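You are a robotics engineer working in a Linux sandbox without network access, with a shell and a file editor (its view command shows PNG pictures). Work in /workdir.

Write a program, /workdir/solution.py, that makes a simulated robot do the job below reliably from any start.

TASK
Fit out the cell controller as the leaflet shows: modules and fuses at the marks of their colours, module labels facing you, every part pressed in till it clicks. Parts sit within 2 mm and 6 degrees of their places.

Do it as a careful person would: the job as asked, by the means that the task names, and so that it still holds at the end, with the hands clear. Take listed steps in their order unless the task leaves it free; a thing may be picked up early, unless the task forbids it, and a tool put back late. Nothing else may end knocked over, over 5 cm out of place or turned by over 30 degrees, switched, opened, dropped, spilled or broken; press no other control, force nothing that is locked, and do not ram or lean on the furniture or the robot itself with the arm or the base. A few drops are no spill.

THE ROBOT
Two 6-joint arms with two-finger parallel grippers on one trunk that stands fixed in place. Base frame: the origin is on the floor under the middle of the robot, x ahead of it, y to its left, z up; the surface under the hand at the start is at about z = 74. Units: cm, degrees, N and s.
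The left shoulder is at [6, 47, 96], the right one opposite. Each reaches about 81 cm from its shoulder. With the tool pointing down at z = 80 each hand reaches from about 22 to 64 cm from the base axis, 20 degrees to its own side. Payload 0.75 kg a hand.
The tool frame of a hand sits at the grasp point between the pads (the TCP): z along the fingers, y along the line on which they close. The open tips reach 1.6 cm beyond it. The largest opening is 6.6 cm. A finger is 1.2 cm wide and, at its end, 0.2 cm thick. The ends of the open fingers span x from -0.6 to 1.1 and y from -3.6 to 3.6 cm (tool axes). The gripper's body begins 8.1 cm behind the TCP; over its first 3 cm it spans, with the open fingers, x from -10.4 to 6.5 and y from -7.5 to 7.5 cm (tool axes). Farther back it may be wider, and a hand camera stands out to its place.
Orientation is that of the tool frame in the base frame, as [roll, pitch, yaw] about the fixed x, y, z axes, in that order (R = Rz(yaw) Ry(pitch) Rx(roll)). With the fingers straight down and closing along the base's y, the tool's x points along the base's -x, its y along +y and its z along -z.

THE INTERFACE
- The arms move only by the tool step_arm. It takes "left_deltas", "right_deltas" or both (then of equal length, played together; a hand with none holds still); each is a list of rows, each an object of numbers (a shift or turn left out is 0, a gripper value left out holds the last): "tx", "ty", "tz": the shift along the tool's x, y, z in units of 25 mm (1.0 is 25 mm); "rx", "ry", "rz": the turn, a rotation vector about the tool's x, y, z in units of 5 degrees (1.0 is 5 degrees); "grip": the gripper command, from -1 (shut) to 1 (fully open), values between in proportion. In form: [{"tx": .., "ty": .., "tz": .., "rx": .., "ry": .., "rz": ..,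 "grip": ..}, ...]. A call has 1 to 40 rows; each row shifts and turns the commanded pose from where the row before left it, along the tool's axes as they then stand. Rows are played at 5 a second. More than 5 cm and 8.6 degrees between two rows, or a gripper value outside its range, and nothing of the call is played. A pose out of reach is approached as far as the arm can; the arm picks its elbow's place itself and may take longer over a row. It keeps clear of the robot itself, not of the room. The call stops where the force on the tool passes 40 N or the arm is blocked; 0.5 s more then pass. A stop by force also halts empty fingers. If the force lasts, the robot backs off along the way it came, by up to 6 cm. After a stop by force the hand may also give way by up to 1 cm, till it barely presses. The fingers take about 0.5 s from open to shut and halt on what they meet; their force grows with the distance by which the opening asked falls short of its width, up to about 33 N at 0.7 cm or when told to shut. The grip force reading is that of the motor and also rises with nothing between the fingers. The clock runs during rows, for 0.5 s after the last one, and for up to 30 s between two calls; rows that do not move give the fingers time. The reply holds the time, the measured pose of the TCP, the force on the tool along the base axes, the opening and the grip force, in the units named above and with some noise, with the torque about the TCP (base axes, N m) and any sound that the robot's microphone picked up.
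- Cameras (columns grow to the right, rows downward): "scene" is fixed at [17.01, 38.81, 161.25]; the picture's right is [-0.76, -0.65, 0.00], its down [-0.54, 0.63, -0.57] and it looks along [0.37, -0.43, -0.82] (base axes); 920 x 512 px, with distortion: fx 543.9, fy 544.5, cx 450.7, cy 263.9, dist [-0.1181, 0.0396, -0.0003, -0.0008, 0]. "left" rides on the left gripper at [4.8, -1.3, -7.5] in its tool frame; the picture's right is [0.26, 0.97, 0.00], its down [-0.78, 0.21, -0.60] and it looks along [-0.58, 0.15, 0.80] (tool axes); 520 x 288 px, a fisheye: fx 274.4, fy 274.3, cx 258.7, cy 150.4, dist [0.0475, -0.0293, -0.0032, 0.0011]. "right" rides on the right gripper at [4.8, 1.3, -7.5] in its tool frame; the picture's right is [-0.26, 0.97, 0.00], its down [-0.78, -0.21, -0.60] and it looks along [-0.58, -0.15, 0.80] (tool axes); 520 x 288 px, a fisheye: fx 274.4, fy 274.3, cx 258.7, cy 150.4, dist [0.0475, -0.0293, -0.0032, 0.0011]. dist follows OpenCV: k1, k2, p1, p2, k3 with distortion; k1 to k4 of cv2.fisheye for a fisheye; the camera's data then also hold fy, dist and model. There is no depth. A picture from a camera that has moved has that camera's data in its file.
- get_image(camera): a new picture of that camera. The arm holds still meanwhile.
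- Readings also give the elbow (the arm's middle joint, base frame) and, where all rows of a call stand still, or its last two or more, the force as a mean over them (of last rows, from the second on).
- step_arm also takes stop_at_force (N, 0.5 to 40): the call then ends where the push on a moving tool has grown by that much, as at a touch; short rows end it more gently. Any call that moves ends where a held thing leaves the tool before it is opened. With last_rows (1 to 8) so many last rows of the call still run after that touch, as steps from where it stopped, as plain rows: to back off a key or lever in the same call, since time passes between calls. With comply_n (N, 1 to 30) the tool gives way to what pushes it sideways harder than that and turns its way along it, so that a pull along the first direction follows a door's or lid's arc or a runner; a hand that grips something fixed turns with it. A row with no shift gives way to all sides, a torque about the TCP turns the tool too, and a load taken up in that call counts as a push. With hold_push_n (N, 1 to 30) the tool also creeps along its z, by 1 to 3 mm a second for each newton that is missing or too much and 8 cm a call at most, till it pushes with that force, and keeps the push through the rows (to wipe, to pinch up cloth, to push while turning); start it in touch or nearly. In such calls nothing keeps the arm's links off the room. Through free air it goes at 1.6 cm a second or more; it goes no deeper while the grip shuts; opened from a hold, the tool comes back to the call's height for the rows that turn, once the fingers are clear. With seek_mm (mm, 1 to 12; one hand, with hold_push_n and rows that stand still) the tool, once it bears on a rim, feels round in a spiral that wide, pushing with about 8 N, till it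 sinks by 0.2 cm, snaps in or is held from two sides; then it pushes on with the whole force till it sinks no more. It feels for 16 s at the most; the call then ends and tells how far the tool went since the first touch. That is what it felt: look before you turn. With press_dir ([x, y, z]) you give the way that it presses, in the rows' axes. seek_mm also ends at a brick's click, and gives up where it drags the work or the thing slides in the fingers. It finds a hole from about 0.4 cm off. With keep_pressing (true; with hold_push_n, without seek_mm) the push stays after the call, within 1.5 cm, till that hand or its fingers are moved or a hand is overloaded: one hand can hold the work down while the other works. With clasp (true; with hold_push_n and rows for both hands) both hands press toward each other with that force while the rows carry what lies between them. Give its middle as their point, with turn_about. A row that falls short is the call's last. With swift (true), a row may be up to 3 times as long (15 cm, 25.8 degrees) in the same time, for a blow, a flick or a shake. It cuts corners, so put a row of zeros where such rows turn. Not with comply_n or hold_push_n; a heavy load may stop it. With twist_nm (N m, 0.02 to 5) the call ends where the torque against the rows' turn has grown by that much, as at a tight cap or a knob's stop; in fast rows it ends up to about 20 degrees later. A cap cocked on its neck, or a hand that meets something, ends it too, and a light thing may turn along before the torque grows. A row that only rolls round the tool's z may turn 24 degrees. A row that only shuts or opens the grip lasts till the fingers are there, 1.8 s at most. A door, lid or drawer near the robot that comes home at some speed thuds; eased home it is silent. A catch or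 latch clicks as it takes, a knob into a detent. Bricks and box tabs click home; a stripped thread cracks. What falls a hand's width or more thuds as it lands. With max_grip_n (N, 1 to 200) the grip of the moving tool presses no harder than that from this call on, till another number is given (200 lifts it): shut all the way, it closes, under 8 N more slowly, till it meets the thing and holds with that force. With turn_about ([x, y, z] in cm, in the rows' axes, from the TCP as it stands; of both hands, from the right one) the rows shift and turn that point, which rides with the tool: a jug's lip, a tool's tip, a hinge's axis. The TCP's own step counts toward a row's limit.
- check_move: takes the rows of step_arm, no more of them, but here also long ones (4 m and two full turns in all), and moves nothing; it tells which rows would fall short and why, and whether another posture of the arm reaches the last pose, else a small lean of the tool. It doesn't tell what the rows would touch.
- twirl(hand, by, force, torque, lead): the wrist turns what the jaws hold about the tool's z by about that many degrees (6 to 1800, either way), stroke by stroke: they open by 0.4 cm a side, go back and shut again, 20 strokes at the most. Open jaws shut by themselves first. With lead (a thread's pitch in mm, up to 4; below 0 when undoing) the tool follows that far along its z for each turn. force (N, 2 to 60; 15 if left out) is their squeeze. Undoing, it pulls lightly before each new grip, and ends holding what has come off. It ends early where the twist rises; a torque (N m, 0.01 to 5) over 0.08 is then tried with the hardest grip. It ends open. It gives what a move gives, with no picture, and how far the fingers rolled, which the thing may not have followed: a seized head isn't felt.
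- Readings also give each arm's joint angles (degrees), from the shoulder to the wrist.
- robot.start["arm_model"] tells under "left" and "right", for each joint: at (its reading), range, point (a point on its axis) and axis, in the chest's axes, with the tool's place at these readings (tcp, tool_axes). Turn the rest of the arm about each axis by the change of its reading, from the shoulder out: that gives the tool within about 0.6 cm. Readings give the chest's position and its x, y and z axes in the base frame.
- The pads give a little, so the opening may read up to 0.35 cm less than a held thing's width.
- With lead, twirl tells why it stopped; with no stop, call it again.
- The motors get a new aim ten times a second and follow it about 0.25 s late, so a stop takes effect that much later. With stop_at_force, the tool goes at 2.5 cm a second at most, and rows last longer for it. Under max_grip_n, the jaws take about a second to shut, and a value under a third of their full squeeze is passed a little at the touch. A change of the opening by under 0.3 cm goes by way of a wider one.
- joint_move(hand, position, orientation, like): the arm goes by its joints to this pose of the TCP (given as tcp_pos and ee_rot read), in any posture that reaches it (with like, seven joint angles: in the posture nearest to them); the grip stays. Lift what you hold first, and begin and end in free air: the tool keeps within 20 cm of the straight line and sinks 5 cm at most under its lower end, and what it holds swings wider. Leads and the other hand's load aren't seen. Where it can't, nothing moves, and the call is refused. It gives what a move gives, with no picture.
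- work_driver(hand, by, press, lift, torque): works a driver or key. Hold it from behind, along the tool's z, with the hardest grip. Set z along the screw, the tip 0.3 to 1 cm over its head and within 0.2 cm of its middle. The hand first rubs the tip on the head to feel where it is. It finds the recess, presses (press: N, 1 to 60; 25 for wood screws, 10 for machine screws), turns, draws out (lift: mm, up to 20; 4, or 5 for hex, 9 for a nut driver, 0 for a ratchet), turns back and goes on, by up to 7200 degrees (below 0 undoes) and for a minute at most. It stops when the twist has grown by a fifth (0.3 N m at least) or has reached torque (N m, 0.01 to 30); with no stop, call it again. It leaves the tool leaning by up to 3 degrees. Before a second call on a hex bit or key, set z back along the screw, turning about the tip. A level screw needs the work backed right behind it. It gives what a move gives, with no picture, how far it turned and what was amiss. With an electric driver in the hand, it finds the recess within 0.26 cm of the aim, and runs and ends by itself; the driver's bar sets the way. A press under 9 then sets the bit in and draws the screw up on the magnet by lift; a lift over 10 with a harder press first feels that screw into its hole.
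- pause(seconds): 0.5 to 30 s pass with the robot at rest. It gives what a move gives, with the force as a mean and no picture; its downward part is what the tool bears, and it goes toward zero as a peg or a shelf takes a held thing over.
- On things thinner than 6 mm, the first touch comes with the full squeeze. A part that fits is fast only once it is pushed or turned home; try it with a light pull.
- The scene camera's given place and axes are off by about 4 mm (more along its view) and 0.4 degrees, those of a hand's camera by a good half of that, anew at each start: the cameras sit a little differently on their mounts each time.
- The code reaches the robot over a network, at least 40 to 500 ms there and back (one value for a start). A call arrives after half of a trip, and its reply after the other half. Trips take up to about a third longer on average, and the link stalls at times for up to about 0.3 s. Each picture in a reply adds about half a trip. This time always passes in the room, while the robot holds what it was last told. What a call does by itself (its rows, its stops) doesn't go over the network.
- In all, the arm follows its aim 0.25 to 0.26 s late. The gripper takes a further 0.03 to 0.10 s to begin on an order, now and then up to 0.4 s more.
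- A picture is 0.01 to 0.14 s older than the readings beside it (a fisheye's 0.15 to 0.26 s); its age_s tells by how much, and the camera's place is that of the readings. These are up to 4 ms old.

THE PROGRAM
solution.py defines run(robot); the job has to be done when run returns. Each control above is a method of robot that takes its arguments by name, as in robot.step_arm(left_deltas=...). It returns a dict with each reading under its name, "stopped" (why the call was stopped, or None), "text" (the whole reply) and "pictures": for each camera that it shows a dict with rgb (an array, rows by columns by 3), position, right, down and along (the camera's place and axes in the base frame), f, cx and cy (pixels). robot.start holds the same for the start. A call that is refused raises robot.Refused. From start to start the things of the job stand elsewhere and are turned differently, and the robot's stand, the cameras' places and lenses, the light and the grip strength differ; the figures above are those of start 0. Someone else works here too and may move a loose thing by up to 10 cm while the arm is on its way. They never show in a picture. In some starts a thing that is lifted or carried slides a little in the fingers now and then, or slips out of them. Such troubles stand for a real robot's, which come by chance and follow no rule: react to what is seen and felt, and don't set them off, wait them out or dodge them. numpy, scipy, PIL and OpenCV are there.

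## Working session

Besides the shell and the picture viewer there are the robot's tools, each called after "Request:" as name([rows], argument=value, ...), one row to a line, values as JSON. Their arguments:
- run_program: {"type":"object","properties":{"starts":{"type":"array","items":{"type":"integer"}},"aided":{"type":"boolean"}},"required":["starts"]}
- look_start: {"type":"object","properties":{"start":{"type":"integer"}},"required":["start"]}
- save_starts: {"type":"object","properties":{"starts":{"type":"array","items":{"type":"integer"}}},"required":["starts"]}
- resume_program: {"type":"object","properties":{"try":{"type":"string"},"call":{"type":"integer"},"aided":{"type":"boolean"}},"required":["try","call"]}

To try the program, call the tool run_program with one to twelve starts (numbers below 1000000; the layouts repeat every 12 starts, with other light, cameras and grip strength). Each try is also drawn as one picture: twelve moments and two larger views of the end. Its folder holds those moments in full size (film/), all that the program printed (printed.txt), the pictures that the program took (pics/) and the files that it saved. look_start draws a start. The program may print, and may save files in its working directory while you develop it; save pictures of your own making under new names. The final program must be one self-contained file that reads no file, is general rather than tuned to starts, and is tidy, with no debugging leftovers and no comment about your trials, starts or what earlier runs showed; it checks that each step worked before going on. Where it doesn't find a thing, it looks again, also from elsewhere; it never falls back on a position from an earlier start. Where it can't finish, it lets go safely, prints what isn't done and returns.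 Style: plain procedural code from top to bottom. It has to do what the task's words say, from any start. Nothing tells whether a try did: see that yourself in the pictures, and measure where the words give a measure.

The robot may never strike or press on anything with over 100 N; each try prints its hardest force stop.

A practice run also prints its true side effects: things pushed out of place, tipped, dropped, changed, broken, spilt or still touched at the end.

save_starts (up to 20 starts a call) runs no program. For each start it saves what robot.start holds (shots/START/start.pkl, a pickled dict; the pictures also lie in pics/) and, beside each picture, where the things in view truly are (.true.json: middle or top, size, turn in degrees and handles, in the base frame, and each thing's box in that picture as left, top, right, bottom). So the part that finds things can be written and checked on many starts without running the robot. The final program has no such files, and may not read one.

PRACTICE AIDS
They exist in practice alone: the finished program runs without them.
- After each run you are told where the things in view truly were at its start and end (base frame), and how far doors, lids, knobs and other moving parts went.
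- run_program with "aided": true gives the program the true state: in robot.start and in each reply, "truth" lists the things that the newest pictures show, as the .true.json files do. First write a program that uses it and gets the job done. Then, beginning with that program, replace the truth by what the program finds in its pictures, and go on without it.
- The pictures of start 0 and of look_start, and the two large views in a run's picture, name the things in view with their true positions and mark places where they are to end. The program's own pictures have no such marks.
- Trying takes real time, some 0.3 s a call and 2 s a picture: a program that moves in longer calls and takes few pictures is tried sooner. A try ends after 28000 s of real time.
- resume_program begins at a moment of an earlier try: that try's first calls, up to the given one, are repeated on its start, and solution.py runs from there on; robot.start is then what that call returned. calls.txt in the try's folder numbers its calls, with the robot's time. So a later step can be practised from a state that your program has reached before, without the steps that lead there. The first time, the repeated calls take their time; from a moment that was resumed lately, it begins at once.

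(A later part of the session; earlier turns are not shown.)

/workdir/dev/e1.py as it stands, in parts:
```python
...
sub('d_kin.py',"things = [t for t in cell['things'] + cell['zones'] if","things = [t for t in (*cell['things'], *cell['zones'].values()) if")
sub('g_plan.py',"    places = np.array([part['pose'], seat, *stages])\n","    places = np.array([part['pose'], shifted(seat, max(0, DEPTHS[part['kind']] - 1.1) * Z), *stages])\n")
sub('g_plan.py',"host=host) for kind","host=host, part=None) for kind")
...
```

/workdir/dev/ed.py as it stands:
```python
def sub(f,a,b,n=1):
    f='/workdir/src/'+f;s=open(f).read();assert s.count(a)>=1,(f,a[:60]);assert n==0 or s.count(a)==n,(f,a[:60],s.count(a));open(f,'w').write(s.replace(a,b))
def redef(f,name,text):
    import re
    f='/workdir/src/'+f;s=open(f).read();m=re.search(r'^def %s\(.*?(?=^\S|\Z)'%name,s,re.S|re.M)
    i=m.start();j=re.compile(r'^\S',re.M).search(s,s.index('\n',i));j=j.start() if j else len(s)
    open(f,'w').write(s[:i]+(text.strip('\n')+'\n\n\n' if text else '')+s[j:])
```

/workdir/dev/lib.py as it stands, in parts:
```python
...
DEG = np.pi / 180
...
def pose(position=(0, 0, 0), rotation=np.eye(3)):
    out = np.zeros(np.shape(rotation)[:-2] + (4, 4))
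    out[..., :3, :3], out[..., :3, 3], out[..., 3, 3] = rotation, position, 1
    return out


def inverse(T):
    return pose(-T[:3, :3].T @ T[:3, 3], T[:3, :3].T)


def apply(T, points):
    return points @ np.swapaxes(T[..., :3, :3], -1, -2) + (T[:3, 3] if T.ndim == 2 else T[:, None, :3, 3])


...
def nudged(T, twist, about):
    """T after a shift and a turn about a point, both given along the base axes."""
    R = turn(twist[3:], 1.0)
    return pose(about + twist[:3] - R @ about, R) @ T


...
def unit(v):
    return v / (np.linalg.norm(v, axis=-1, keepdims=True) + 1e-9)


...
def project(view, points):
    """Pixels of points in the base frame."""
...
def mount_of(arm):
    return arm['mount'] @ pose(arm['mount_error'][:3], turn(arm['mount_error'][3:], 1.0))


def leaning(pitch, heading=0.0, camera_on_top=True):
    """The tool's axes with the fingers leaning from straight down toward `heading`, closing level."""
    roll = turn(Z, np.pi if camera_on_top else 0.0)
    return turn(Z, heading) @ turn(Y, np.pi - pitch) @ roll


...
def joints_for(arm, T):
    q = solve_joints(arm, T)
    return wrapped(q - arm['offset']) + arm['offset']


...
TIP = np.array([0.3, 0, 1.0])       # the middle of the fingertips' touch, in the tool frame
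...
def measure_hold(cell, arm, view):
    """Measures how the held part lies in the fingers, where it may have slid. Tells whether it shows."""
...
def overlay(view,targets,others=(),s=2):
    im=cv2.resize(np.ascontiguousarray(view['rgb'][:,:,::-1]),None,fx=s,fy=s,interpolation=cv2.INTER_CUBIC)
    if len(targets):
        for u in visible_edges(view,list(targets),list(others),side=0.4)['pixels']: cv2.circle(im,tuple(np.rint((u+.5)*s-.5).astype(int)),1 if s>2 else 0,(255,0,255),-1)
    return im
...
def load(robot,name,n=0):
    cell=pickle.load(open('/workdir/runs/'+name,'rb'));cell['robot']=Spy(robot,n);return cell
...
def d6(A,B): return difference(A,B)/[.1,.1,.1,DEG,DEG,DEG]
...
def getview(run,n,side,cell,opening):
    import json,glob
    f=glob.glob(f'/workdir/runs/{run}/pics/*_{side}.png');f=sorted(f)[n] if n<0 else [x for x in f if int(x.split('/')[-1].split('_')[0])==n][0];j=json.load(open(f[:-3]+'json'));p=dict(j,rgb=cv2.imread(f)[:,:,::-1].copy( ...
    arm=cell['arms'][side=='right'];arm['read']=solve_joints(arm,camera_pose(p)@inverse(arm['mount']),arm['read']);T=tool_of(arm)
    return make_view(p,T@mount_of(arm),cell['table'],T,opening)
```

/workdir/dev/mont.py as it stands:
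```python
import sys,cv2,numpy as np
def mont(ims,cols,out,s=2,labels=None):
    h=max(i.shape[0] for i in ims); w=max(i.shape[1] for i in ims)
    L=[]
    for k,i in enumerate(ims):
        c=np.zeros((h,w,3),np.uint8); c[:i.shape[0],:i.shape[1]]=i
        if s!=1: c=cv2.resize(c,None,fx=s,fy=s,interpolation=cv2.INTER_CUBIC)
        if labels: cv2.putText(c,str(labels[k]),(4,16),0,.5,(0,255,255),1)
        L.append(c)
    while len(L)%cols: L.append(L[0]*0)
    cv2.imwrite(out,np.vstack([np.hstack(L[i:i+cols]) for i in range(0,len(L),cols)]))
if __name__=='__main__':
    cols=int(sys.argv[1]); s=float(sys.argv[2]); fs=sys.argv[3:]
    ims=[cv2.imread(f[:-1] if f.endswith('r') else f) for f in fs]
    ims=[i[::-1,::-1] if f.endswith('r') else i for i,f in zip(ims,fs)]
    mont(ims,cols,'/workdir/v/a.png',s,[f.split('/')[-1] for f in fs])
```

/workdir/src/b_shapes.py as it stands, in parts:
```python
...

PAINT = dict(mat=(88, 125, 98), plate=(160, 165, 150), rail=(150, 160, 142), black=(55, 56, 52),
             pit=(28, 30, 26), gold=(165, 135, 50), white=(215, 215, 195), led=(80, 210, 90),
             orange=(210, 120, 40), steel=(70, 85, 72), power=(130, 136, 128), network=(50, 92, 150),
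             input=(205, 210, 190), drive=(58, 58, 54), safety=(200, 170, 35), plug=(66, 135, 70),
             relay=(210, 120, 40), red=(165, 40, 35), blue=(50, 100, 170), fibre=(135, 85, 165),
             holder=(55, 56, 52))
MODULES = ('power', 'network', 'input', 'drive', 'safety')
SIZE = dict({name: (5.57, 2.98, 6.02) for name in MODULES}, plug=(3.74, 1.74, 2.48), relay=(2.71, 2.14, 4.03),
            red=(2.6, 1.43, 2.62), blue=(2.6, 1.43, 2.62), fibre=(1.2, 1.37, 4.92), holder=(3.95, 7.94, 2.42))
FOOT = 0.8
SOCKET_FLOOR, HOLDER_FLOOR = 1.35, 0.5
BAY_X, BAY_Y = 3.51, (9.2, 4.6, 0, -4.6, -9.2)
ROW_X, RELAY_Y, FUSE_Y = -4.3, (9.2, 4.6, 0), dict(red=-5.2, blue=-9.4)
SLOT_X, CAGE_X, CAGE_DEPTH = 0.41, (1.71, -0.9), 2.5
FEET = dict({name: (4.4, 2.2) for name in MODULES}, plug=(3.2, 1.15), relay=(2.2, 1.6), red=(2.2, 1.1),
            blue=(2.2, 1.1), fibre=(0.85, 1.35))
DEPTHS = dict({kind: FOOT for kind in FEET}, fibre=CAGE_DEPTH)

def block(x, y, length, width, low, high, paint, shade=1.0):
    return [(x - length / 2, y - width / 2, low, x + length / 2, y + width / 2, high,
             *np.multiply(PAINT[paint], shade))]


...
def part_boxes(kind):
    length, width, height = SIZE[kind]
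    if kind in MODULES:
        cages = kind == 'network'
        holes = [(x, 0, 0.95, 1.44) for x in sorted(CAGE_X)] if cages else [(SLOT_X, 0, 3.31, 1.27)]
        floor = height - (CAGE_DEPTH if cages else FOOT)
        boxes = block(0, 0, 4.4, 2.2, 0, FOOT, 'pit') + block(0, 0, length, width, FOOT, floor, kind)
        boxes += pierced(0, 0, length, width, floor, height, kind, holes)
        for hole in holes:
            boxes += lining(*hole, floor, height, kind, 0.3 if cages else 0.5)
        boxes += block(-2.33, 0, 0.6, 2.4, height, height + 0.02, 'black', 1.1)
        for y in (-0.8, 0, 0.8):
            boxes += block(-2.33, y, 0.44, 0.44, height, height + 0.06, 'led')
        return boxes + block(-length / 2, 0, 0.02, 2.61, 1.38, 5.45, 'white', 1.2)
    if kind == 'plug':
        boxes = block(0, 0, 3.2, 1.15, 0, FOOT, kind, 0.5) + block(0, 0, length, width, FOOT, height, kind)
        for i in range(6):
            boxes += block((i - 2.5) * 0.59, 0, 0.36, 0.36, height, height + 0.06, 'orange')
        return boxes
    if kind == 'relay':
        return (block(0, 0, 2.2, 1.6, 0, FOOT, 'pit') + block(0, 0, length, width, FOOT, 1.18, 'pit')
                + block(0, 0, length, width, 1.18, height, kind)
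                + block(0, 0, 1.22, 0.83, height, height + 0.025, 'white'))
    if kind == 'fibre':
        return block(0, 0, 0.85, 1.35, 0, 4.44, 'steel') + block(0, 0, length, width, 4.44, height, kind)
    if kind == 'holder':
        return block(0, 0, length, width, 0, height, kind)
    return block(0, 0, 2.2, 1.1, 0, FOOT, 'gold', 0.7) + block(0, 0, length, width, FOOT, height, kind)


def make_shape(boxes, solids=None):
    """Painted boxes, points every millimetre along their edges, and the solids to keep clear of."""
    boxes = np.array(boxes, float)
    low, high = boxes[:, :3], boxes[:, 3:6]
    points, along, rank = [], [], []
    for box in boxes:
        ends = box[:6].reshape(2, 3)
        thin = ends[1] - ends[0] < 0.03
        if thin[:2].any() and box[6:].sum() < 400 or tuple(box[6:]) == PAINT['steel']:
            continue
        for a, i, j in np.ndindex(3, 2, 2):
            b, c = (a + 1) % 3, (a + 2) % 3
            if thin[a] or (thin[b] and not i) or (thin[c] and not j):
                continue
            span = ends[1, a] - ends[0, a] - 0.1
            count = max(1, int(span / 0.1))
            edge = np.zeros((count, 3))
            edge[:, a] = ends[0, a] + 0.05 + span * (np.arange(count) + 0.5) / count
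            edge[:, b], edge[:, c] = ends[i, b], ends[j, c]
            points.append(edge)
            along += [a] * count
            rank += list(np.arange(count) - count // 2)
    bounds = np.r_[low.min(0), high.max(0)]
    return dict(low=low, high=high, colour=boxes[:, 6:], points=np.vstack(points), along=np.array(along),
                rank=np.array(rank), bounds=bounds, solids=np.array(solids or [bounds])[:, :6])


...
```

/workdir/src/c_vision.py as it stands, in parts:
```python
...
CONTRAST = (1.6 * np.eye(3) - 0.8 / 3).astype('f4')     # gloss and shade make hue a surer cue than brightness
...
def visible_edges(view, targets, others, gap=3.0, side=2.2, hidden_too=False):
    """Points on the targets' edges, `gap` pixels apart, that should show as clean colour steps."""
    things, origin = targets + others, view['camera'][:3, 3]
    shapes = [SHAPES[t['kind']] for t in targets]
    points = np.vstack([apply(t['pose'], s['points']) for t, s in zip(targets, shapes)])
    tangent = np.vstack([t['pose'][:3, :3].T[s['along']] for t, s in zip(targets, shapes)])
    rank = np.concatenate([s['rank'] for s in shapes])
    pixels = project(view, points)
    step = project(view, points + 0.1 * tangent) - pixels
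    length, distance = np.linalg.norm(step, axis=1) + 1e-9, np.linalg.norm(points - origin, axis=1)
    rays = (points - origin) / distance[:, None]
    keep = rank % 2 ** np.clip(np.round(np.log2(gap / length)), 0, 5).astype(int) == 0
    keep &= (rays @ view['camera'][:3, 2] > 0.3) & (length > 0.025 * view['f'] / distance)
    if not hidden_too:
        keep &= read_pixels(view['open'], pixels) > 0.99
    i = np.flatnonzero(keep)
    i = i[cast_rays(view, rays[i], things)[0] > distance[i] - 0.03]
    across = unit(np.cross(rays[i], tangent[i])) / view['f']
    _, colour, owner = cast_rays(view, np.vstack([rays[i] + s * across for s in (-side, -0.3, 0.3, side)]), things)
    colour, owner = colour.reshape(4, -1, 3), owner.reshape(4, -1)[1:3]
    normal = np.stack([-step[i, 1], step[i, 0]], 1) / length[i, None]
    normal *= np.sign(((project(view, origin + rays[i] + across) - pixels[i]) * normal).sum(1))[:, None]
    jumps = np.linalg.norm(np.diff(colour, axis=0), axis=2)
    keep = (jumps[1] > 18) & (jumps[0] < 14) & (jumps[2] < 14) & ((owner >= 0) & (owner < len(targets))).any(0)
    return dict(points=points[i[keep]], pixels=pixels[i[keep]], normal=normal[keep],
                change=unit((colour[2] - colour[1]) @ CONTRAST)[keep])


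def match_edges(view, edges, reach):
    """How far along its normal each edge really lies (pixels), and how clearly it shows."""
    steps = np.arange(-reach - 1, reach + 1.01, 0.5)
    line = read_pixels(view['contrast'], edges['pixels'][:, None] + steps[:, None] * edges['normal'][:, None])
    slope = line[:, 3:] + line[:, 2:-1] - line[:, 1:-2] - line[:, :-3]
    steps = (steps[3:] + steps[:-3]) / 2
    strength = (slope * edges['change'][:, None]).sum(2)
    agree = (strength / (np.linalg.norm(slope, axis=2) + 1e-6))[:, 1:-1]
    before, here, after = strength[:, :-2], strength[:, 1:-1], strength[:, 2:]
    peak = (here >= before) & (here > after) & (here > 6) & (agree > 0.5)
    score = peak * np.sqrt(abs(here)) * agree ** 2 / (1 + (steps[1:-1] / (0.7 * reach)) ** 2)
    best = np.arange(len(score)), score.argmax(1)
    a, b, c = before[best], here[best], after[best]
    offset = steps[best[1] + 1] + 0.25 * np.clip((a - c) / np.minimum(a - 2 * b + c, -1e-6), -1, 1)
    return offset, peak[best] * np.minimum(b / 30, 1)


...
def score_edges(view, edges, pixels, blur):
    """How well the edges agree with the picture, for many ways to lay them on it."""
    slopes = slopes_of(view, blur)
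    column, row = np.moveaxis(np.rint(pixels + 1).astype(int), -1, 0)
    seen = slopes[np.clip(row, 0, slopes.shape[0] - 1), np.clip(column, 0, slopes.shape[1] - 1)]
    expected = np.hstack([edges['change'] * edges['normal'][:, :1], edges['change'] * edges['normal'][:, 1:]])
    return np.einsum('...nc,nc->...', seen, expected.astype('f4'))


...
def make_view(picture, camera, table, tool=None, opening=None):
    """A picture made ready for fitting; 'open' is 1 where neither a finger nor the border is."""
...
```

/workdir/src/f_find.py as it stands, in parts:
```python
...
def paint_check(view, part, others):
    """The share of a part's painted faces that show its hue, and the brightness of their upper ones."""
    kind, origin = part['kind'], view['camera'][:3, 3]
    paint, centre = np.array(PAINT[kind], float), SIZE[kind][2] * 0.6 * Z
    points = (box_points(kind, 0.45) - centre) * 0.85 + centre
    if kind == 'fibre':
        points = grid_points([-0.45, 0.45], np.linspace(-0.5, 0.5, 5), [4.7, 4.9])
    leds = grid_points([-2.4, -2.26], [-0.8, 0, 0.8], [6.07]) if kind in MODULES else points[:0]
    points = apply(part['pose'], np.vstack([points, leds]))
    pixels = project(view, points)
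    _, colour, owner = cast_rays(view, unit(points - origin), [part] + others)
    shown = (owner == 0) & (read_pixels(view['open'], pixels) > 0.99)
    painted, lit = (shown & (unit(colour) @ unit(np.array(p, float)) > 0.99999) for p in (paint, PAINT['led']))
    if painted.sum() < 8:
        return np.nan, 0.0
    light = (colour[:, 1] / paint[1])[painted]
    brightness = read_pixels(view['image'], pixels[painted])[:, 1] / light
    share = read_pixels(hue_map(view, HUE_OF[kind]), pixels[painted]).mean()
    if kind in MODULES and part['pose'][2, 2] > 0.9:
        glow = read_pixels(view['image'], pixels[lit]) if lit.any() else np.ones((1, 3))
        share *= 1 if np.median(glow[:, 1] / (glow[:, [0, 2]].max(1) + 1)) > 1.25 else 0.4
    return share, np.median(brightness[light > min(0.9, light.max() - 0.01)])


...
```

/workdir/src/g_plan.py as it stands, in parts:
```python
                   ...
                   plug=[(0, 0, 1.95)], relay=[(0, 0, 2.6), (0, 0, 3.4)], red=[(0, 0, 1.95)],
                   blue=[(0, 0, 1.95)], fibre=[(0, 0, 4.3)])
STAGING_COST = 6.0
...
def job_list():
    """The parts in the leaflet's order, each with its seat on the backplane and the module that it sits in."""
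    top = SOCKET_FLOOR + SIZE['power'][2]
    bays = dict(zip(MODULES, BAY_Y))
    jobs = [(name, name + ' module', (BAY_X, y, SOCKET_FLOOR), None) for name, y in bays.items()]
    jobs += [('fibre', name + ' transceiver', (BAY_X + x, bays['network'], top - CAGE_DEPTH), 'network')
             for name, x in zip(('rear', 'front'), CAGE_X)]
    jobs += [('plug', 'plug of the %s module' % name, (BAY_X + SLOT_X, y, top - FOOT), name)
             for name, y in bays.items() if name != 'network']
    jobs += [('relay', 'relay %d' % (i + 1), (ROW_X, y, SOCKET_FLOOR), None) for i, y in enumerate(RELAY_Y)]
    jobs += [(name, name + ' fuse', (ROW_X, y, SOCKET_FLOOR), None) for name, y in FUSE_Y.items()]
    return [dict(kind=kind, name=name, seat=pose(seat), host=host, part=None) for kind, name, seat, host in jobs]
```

View /workdir/v/a.png

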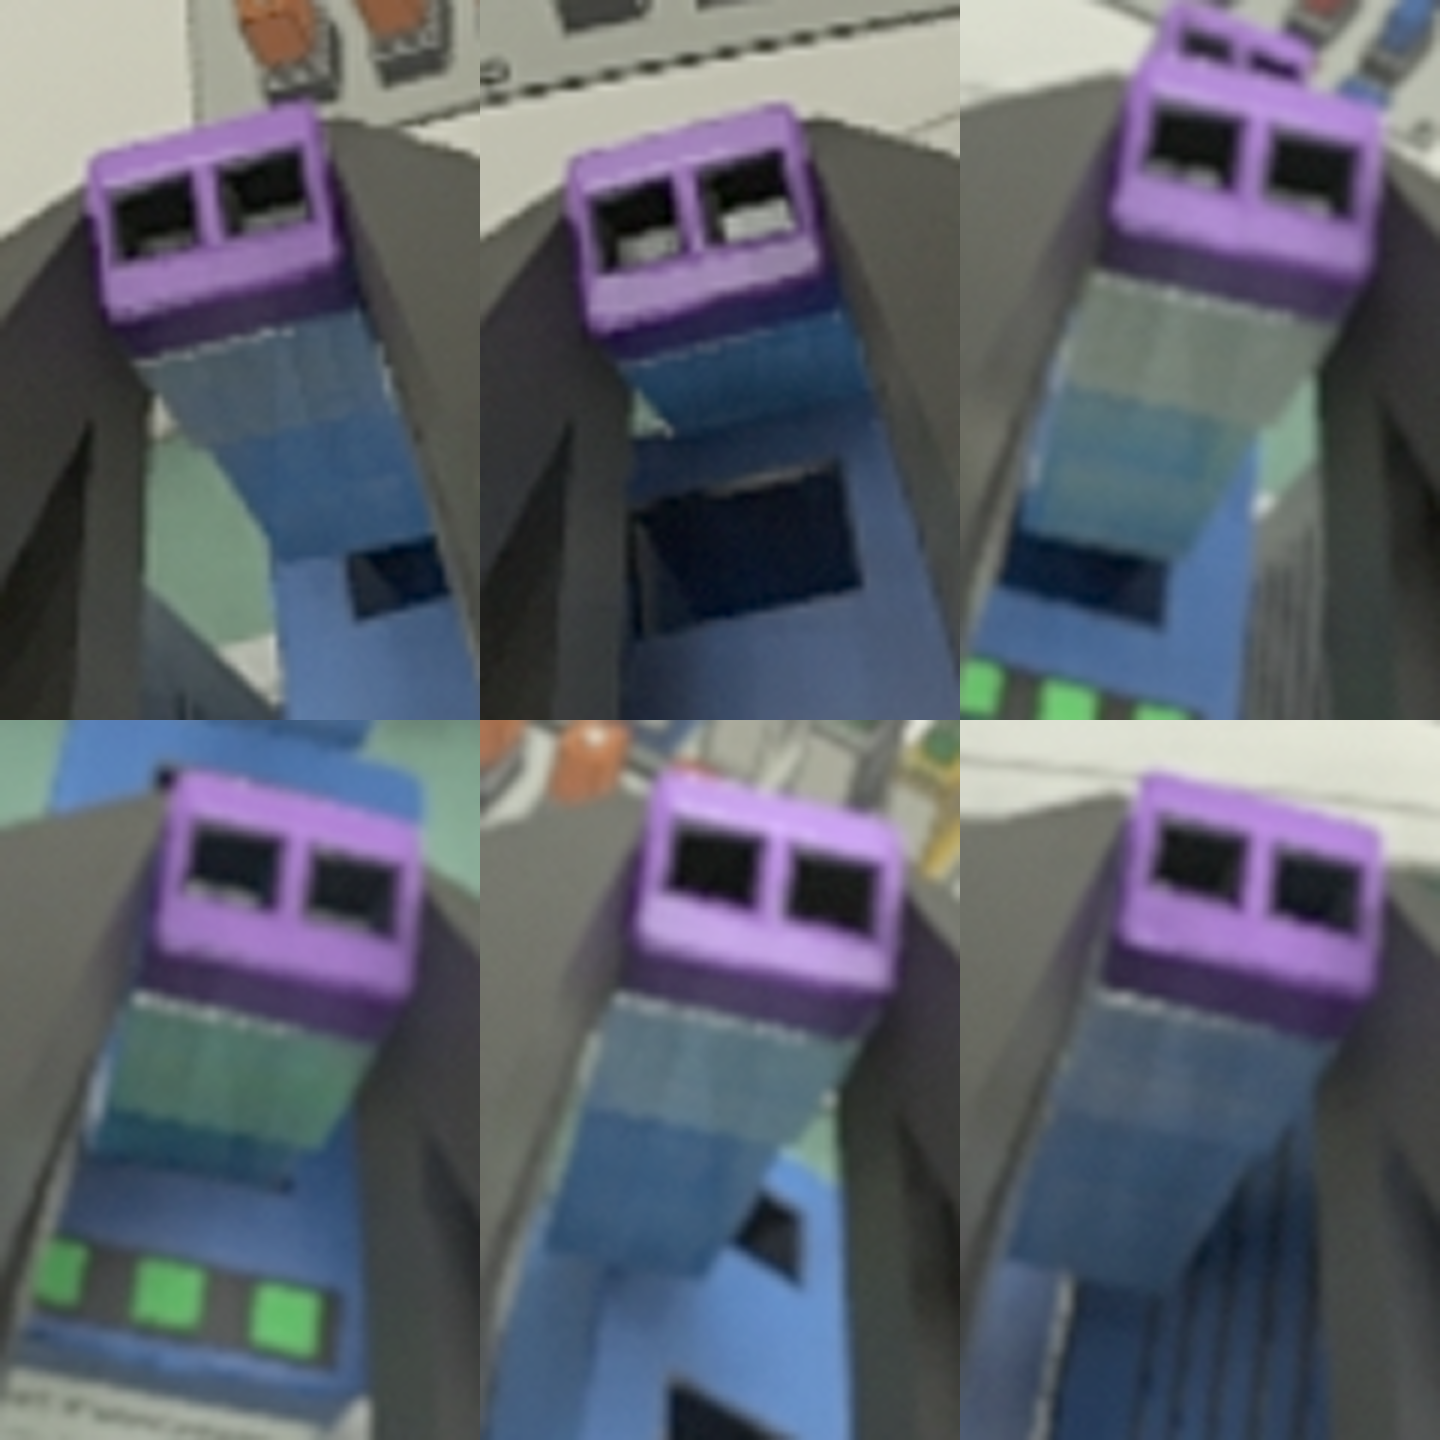

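```bash
cd /workdir/dev && cat > t9.py <<'E'
from ev import *
ims=[]
for n in (316,326,335,383):
    v=pickle.load(open(f'../runs/019_start4/s{n}.pkl','rb'));im=v['rgb'][:,:,::-1]
    u=project(v,np.array([60.3,-1.3,81.5])).astype(int);x=np.clip(u[0]-75,0,370);y=np.clip(u[1]-70,0,148)
    c=im[y:y+140,x:x+150];c=(255*(c/255.)**.7).astype('u1');ims.append(cv2.resize(c,None,fx=4,fy=4,interpolation=cv2.INTER_CUBIC))
mont(ims,2,'../v/a.png',1)
E
python3 t9.py
```

```text
(no output)
```

View /workdir/v/a.png

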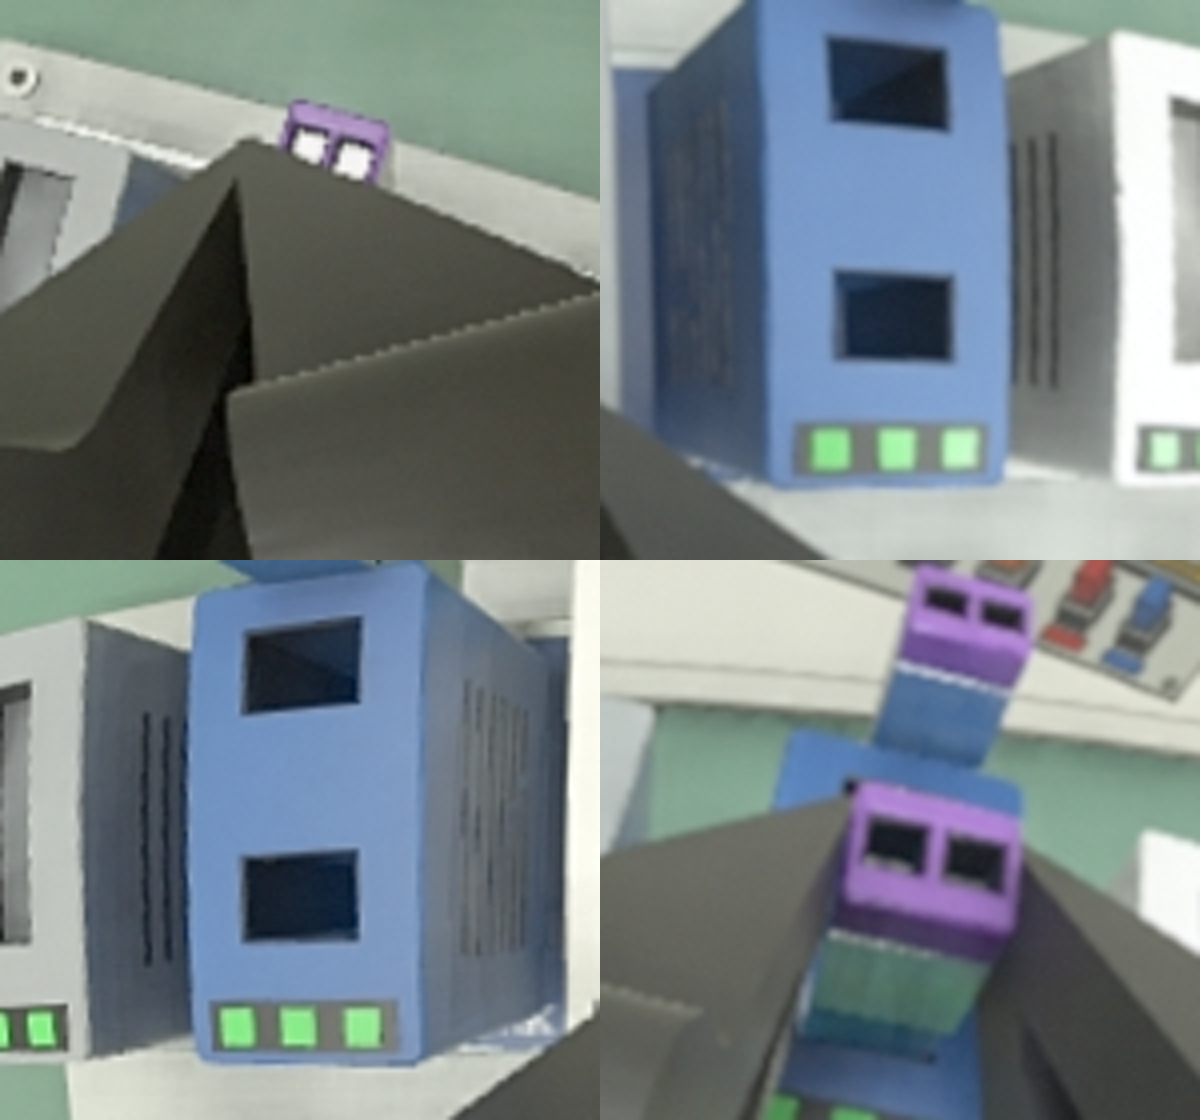

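```bash
cd /workdir/dev && cat > t9.py <<'E'
from ev import *
from scipy.optimize import least_squares
cell=pickle.load(open('../runs/019_start4/cell364.pkl','rb'))
D={373:((960,0),[(1143,72),(1388,122),(1367,278),(1110,222),(1090,272),(1338,325),(1056,385),(1275,428),(1020,528),(1187,562)]),
386:((480,720),[(658,768),(905,825),(888,992),(632,937),(613,988),(866,1040),(578,1105),(795,1145),(540,1245),(705,1278),(675,818),(765,838),(757,912),(668,893),(795,845),(882,865),(875,937),(787,918)]),
401:((960,720),[(1143,770),(1388,828),(1372,998),(1118,940),(1098,990),(1347,1043),(1062,1108),(1280,1150),(1005,1255),(1168,1295)]),
295:((0,0),[(85,155),(315,100),(337,268),(110,322),(135,362),(362,308),(205,452),(400,412),(275,562),(432,535)])}
V={n:pickle.load(open(f'../runs/019_start4/s{n}.pkl','rb')) for n in D}
def model(g):
    l,cz,sz,fl,fw,pl,p0,p1,bw=g;w=.7;H=5.0
    return np.array([(l,w,H),(l,-w,H),(-l,-w,H),(-l,w,H),(-l,w,cz),(-l,-w,cz),(-l,bw,sz),(-l,-bw,sz),(-fl,fw,0),(-fl,-fw,0)]+[(a*pl,y,H) for ya,yb in((p1,p0),(-p0,-p1)) for a,y in((1,ya),(1,yb),(-1,yb),(-1,ya))])
R=leaning(60*DEG);G=inverse(pose(np.array([0,0,4.2])-R@TIP,R))
def res(x):
    r=[(x[0]-.6)*100,(x[3]-.425)*float(sys.argv[1])]
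    for k,(n,(o,U)) in enumerate(D.items()):
        arm=cell['arms'][n==295];v=V[n];T=v['camera']@inverse(mount_of(arm));p=x[9+6*k:15+6*k]
        u=project(v,apply(T@nudged(G,p,TIP),model(x[:9])[:len(U)]));r+=list((u-((np.array(U)-o+.5)/6-.5+[215,70])).ravel())
        r+=list(p/[.3,.1,.3,.02,.03 if n in(373,295) else .2,.02]*.5)
    return np.array(r)
s=least_squares(res,np.r_[.6,4.5,2.8,.425,.65,.3,.1,.57,.7,np.zeros(24)]);print(s.x[:9].round(3),np.sqrt((s.fun**2).mean()));print(s.x[9:].reshape(4,6)/[.1,.1,.1,DEG,DEG,DEG])
E
python3 t9.py 100; python3 t9.py 1
```

```text
[0.58 4.49 3.   0.42 0.68 0.24 0.08 0.58 0.7 ] 0.5630850049190332
[[-2.16  0.6   2.7  -0.63  0.1  -0.18]
 [-0.55  0.27  0.68  0.47  0.45 -0.58]
 [-0.8   0.37  0.65  1.18 -0.96  0.38]
 [-1.36  0.    1.65  0.52  1.38  0.37]]
[0.58 4.5  3.07 0.33 0.68 0.25 0.08 0.58 0.7 ] 0.5562305212297537
[[-2.16  0.56  2.42 -0.72 -0.98 -0.13]
 [-0.56  0.24  0.43  0.39 -0.64 -0.52]
 [-0.81  0.32  0.38  1.14 -2.05  0.43]
 [-1.36  0.05  1.39  0.63  0.32  0.3 ]]
```

```bash
cd /workdir/dev && cat > t10.py <<'E'
from ev import *
cell=pickle.load(open('../runs/019_start4/cell285.pkl','rb'));ims=[]
for n,side,p in ((272,'left',(65.7,23.9,77.5)),(280,'left',(34.5,-8.8,78.3)),(288,'right',(34.6,-8.9,76.5)),(367,'left',(65.7,19.8,77.5))):
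    v=getview('019_start4',n,side,cell,4);im=v['rgb'][:,:,::-1]
    u=project(v,np.array(p)).astype(int);x=np.clip(u[0]-40,0,440);y=np.clip(u[1]-55,0,178)
    c=im[y:y+110,x:x+80];c=(255*(c/255.)**.7).astype('u1');ims.append(cv2.resize(c,None,fx=5,fy=5,interpolation=cv2.INTER_CUBIC))
mont(ims,4,'../v/a.png',1)
E
python3 t10.py
```

```text
Traceback (most recent call last):
  File "/workdir/dev/t10.py", line 4, in <module>
    v=getview('019_start4',n,side,cell,4);im=v['rgb'][:,:,::-1]
  File "/workdir/dev/lib.py", line 1719, in getview
    f=glob.glob(f'/workdir/runs/{run}/pics/*_{side}.png');f=sorted(f)[n] if n<0 else [x for x in f if int(x.split('/')[-1].split('_')[0])==n][0];j=json.load(open(f[:-3]+'json'));p=dict(j,rgb=cv2.imread(f)[:,:,::-1].copy())
                                                                                     ~~~~~~~~~~~~~~~~~~~~~~~~~~~~~~~~~~~~~~~~~~~~~~~~~~~~~~~~^^^
IndexError: list index out of range
```

View /workdir/v/a.png

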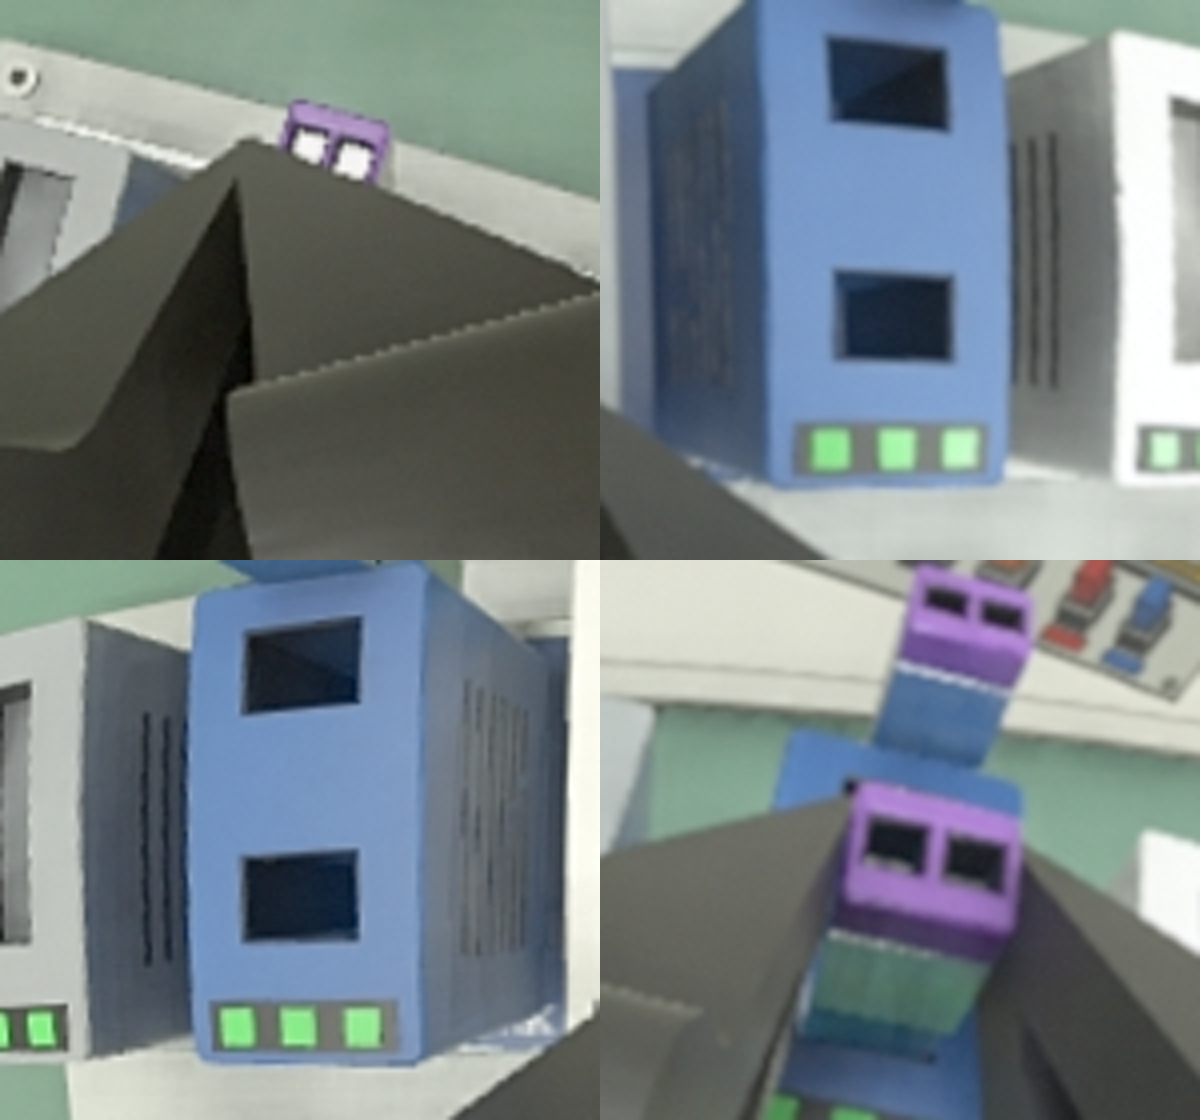

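```bash
cd /workdir/runs/019_start4 && sed -n '/CHOOSE 494/,/CHOOSE 710/p' out.txt | sed 's/np.float64//g; s/array//g; s/step_arm heard//'| grep -v "^ seat \|spot\|hold\|pick\|press .* None" | cut -c1-88 | grep -v "aim \[-2.5 -2.5  5"; sed -n '/CHOOSE 1167/,/CHOOSE 1184/p' out.txt | cut -c1-200 | sed 's/np.float64//g; s/array//g'
```

```text
CHOOSE 494 1131.1 plug of the power module 0.6 ('left', True, 45, (1.74), ([1., 1.]), ([
  # 511 : pop
  mv 511 aim [-2.5 -2.5 -4.5] at [-3.9 -1.6 -1.7] rot [-8.8 -5.2  0.1] F [-1.4  2.2  4.7
  mv 512 aim [ 1.5  1.5 -5. ] at [ 1.7 -0.6 -2.9] rot [-7.4 -4.1 -0. ] F [ 2.9 -2.  -2.7
  mv 513 aim [ 3.5  3.5 -6. ] at [ 2.5  2.3 -4.9] rot [-6.2 -3.4 -0.3] F [-1.2  1.9  3.2
  mv 514 aim [ 1.8  1.8 -7.5] at [ 1.5  1.3 -4.6] rot [-0.5 -0.3 -0.5] F [-3.7  5.5  3.4
  # 515 : snap, snap
  mv 515 aim [-0.5 -0.5 -9. ] at [-0.6 -0.5 -6.3] rot [-0.1 -0.1 -0.4] F [-4.1  7.3  3.8
  press 516 7 7 [ 0.07 -0.16  1.79 -0.14 -0.1  -0.35] q1 60.7
 seated [ 0.07 -0.16  1.79 -0.14 -0.1  -0.35]
RESULT plug of the power module True clicks 7 7
CHOOSE 520 1191.2 plug of the input module 0.1 ('right', True, 35, (1.74), ([1., 1.]), (
  # 533 : snap
  mv 533 aim [-2.5 -2.5 -4.5] at [-3.5 -6.6  0.1] rot [ 9.3 -5.   0.1] F [-8.  -6.1  6. 
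  mv 534 aim [ 1.5  1.5 -5. ] at [-0.  -1.8 -0.2] rot [ 7.7 -4.2 -0. ] F [ 6.1  5.6 -2.1
  # 535 : pop
  mv 535 aim [ 3.5  3.5 -6. ] at [ 3.3  2.1 -4.8] rot [ 5.9 -3.2  0.2] F [-3.3 -4.2  1.6
  # 536 : snap
  mv 536 aim [ 1.7  1.8 -7.5] at [ 0.4  1.1 -5.9] rot [ 0.5 -0.4  0.1] F [-3.7 -4.8  3.7
  mv 537 aim [-0.5 -0.5 -9. ] at [-1.   0.  -6.6] rot [-0.2 -0.2  0.1] F [-6.4 -6.2  4.9
  press 538 8 8 [ 0.43 -0.44  1.4  -0.32 -0.17  0.07] q1 58.7
 seated [ 0.43 -0.44  1.4  -0.32 -0.17  0.07]
RESULT plug of the input module True clicks 8 8
CHOOSE 542 1248.5 plug of the drive module 0.1 ('right', True, 20, (1.74), ([1., 1.]), (
  mv 556 aim [-2.5 -2.5 -4.5] at [-2.3 -3.  -0.6] rot [ 8.8 -4.7  0.2] F [-5.9 -4.4  5. 
  mv 557 aim [ 1.5  1.5 -5. ] at [-1.6 -2.1 -0.3] rot [ 7.7 -4.4  0.2] F [-1.1 -0.2  2.9
  # 558 : pop
  mv 558 aim [ 3.5  3.5 -6. ] at [ 1.9  2.1 -5.2] rot [ 5.9 -3.6  0.1] F [-1.5 -2.8  2.4
  mv 559 aim [ 1.7  1.7 -7.5] at [ 0.2  0.3 -4.6] rot [ 0.1 -0.6  0.1] F [-6.  -5.4  1.7
  # 560 : snap
  mv 560 aim [-0.5 -0.5 -9. ] at [-1.4 -0.3 -5.8] rot [-0.1 -0.3  0.2] F [-7.4 -5.9  4.1
  press 565 8 9 [ 0.47  0.11  1.37  0.13 -0.04  0.28] q1 60.0
 seated [-0.55  0.21  0.91  0.29  1.01  0.4 ]
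RESULT plug of the drive module True clicks 8 9
REPRESS 581 plug of the drive module 8 9
REPRESS 592 plug of the input module 8 9
REPRESS 603 safety module 8 9
REPRESS 614 rear transceiver 8 9
  # 618 : pop
REPRESS 626 plug of the power module 7 9
CHOOSE 626 1416.2 plug of the safety module 0.0 ('right', True, 15, (1.74), ([1., 1.]), 
  mv 637 aim [-2.5 -2.4  5. ] at [ 0.2 -1.6  2.8] rot [ 8.9 -4.5 -0. ] F [-5.7 -2.6  0.1
  mv 638 aim [-2.5 -2.4  5. ] at [-0.6 -1.8  2. ] rot [ 8.9 -4.2  0.1] F [-6.4 -3.2 -0.7
  mv 639 aim [-2.5 -2.4  5. ] at [-3.6 -2.7  6. ] rot [ 9.1 -4.6  0.1] F [ 2.4  0.5 -1.3
  mv 640 aim [-2.5 -2.6 -4.5] at [-4.3 -5.  -1.7] rot [ 9.1 -5.   0.1] F [-1.1 -1.1  3.2
  mv 641 aim [ 1.5  1.4 -5. ] at [-2.2 -3.3 -2. ] rot [ 8.  -4.9  0.2] F [3.5 2.3 5.5]
  # 642 : pop
  mv 642 aim [ 3.5  3.4 -6.1] at [ 2.8  1.  -5.3] rot [ 6.  -3.4  0.1] F [-5.  -3.   0.3
  mv 643 aim [ 1.7  1.6 -7.5] at [ 1.5 -0.1 -6.1] rot [ 0.4 -0.5  0.2] F [-5.1 -4.7  2.8
  # 644 : snap
  mv 644 aim [-0.5 -0.6 -9. ] at [-1.2 -0.7 -6.9] rot [ 0.  -0.5  0.2] F [-5.2 -4.9  2.3
  press 649 9 10 [ 0.18  0.64 -0.03 -0.16 -0.46  0.28] q1 55.9
 seated [ 0.4   0.39  0.71  0.95 -2.22 -0.  ]
RESULT plug of the safety module True clicks 9 10
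REPRESS 665 plug of the safety module 9 10
REPRESS 676 plug of the drive module 9 10
REPRESS 687 plug of the input module 9 10
REPRESS 698 rear transceiver 9 10
REPRESS 710 plug of the power module 9 10
CHOOSE 710 1583.9 relay 1 0.2 ('right', True, 45, (2.71), ([1. , 0.7]), ([0. , 0. , 3.4]
CHOOSE 1167 2641.1 red fuse 0.2 ('right', True, 20, (2.6), ([1. , 0.7]), ([0.  , 0.  , 1.95]), ([ 63.55, -21.42,  73.99]), ([ 51.1 , -10.98,  75.33]), (2.7))
 spot 1169 True [ 63.45 -21.48  73.99] -26.7 0.0
 pick 1173 True 2.59 [-0.  -0.1  1.9]
 hold 1176 0.61 38 [-1.03 -0.27  8.88 -1.12 -0.02 -0.11]
 seat 1176 [ 0.56 -0.2   0.78 -0.1  -0.11 -0.23]
 UNSUITED
RESULT red fuse False clicks 13 13
 hold 1179 0.95 19 [-0.04 -0.05  0.01 -0.01 -0.02 -0.08]
 down 1184 [34.54  3.53 73.98]
CHOOSE 1184 2683.8 red fuse 0.0 ('right', True, 10, (2.6), ([1. , 0.7]), ([0.  , 0.  , 1.95]), ([34.54,  3.53, 73.98]), ([ 51.1 , -10.98,  75.33]), (1.8))
```

```bash
cd /workdir/dev && python3 - <<'E'
from ed import *
sub('b_shapes.py',"steel=(70, 85, 72)","steel=(-60, -60, -60)")
sub('b_shapes.py',"PAINT = dict(","# Steel mirrors what is round it and has no colour of its own; its values are negative to mark that.\nPAINT = dict(")
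sub('b_shapes.py',"fibre=(1.2, 1.37, 4.92)","fibre=(1.18, 1.4, 5.0)")
sub('b_shapes.py',"SLOT_X, CAGE_X, CAGE_DEPTH = 0.41, (1.71, -0.9), 2.5","SLOT_X, CAGE_X = 0.41, (1.71, -0.9)")
sub('b_shapes.py',"SOCKET_FLOOR, HOLDER_FLOOR = 1.35, 0.5","RIM, HOLDER_FLOOR = 2.15, 0.5")
sub('b_shapes.py',"DEPTHS = dict({kind: FOOT for kind in FEET}, fibre=CAGE_DEPTH)","DEPTHS = dict({name: FOOT for name in MODULES}, plug=0.75, relay=0.55, red=0.55, blue=0.55, fibre=3.0)")
sub('b_shapes.py',"floor = height - (CAGE_DEPTH if cages else FOOT)","floor = height - DEPTHS['fibre' if cages else 'plug']")
sub('b_shapes.py',"        return block(0, 0, 0.85, 1.35, 0, 4.44, 'steel') + block(0, 0, length, width, 4.44, height, kind)",
"""        return (block(0, 0, 0.85, 1.35, 0, 3.0, 'steel') + block(0, 0, length, width, 3.0, 4.5, 'steel', 2.0)
                + block(0, 0, length, width, 4.5, height, kind)
                + [box for y in (-0.33, 0.33) for box in block(0, y, 0.49, 0.5, height, height + 0.005, 'steel')])""")
sub('b_shapes.py',"        if thin[:2].any() and box[6:].sum() < 400 or tuple(box[6:]) == PAINT['steel']:","        if thin[:2].any() and box[6:].sum() < 400:")
sub('g_plan.py',"    top = SOCKET_FLOOR + SIZE['power'][2]","    top = RIM - FOOT + SIZE['power'][2]")
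sub('g_plan.py',"(BAY_X, y, SOCKET_FLOOR), None)","(BAY_X, y, RIM), None)")
sub('g_plan.py',"top - CAGE_DEPTH), 'network')","top), 'network')")
sub('g_plan.py',"top - FOOT), name)","top), name)")
sub('g_plan.py',"(ROW_X, y, SOCKET_FLOOR)","(ROW_X, y, RIM)",2)
sub('g_plan.py',"    return [dict(kind=kind, name=name, seat=pose(seat), host=host, part=None) for kind, name, seat, host in jobs]",
"    return [dict(kind=kind, name=name, seat=pose(rim - DEPTHS[kind] * Z), host=host, part=None)\n            for kind, name, rim, host in jobs]")
sub('g_plan.py',"fibre=[(0, 0, 4.3)])","fibre=[(0, 0, 4.3)])")
sub('c_vision.py',"""    return dict(points=points[i[keep]], pixels=pixels[i[keep]], normal=normal[keep],
                change=unit((colour[2] - colour[1]) @ CONTRAST)[keep])""",
"""    return dict(points=points[i[keep]], pixels=pixels[i[keep]], normal=normal[keep],
                change=unit((colour[2] - colour[1]) @ CONTRAST)[keep], steel=(colour[1:3, keep, 0] < 0).any(0))""")
sub('c_vision.py',"""    strength = (slope * edges['change'][:, None]).sum(2)
    agree = (strength / (np.linalg.norm(slope, axis=2) + 1e-6))[:, 1:-1]""",
"""    size = np.linalg.norm(slope, axis=2)
    strength = np.where(edges['steel'][:, None], size, (slope * edges['change'][:, None]).sum(2))
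    agree = (strength / (size + 1e-6))[:, 1:-1]""")
sub('c_vision.py',"""    return np.einsum('...nc,nc->...', seen, expected.astype('f4'))""",
"""    score = np.einsum('...nc,nc->...', seen, (expected * ~edges['steel'][:, None]).astype('f4'))
    (nx, ny), steel = edges['normal'][edges['steel']].T[..., None], seen[..., edges['steel'], :]
    across, along = steel[..., :3] * nx + steel[..., 3:] * ny, steel[..., :3] * ny - steel[..., 3:] * nx
    return score + (np.linalg.norm(across, axis=-1) - np.linalg.norm(along, axis=-1)).sum(-1)""")
sub('f_find.py',"[4.7, 4.9])","[4.75, 4.95])")
E
cd .. && ./mk.sh && cd dev && cat > t9.py <<'E'
from ev import *
cell=pickle.load(open('../runs/019_start4/cell364.pkl','rb'))
R=leaning(60*DEG);G=inverse(pose(np.array([0,0,4.2])-R@TIP,R))
TR={373:[-2.16,0.6,2.7,-0.63,0.1,-0.18],386:[-0.55,0.27,0.68,0.47,0.45,-0.58],401:[-0.8,0.37,0.65,1.18,-0.96,0.38],295:[-1.36,0.,1.65,0.52,1.38,0.37]}
TR[383]=TR[386];TR[310]=TR[295]
rng=np.random.default_rng(0);ims=[]
for n in TR:
    arm=cell['arms'][n<320];v=pickle.load(open(f'../runs/019_start4/s{n}.pkl','rb'));T=v['camera']@inverse(mount_of(arm));arm['read']=joints_for(arm,T)-arm['offset']
    v=make_view(v,v['camera'],cell['table'],T,1.36);true=nudged(G,np.array(TR[n])*[.1,.1,.1,DEG,DEG,DEG],TIP);o=[]
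    for k in range(7):
        s=1 if k<4 else 4
        part=dict(kind='fibre',in_hand=nudged(true,rng.normal(size=6)*[.12*s,.04,.12*s,.5*DEG,1.5*DEG*s,.5*DEG],TIP));arm['held']=part
        f=measure_hold(cell,arm,v);d=d6(T@part['in_hand'],T@true);o.append(f"{f['share']:.2f}/{f['count']} {d[0]:.1f},{d[1]:.1f},{d[2]:.1f}")
        if k==0: ims.append(overlay(v,[part],cell['things'],4)[280:760,860:1180])
    print(n,' | '.join(o))
mont(ims,6,'../v/a.png',.8)
E
python3 t9.py
```

```text
373 0.99/76 -1.0,0.6,1.6 | 0.99/76 -1.1,0.6,1.8 | 0.47/36 -3.0,-0.5,-2.1 | 0.99/75 -1.0,0.7,1.6 | 0.99/76 -1.2,0.6,1.9 | 0.71/51 -2.0,2.6,1.8 | 0.97/75 -0.6,0.4,0.6
386 0.97/74 -0.0,-0.0,-0.1 | 0.65/43 30.1,-3.0,-2.0 | 0.96/75 -0.0,-0.2,-0.4 | 0.96/75 0.2,-0.3,-0.3 | 0.97/77 0.1,-0.3,-0.2 | 0.80/63 0.1,1.3,-0.6 | 0.96/75 0.1,-0.3,-0.4
401 0.97/67 -0.1,0.9,-0.6 | 0.97/63 0.1,0.4,-0.3 | 0.97/61 -0.1,0.4,0.3 | 0.95/62 -0.0,0.1,-0.5 | 0.97/65 0.0,0.3,-0.5 | 0.85/56 0.1,2.0,-0.7 | 0.93/63 -0.1,-0.4,-0.4
295 0.91/61 -0.1,-0.4,0.1 | 0.88/59 0.4,-0.1,0.6 | 0.91/61 0.4,-0.1,0.1 | 0.91/61 -0.1,-0.3,0.4 | 0.72/26 25.7,1.1,-4.1 | 0.91/62 -0.4,-0.9,1.7 | 0.76/52 -1.1,-1.1,0.3
383 0.94/64 0.1,-0.2,-0.2 | 0.94/65 -0.4,-0.0,-0.1 | 0.94/64 0.1,-0.2,-0.2 | 0.94/64 -0.1,-0.5,-0.4 | 0.94/65 0.1,-0.0,-0.3 | 0.94/65 0.0,-0.2,-0.1 | 0.94/65 0.0,-0.1,-0.0
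310 0.91/29 -1.1,0.2,0.9 | 0.91/30 -1.4,0.1,1.4 | 0.90/27 0.4,0.3,0.7 | 0.90/26 0.9,0.5,0.5 | 0.90/27 -2.6,-0.5,1.1 | 0.68/21 1.5,1.5,-8.0 | 0.88/29 -1.6,-0.5,1.0
```

```bash
cd /workdir/dev && cat > t10.py <<'E'
from ev import *
ims=[]
for n in (1176,1194,1228,781,1142,530):
    im=cv2.imread(f'../runs/019_start4/s{n}.png')[110:410,370:690];ims.append((255*(im/255.)**.8).astype('u1'))
mont(ims,3,'../v/a.png',1.5)
E
rm -f ../v/a.png; python3 t10.py
```

```text
(no output)
```

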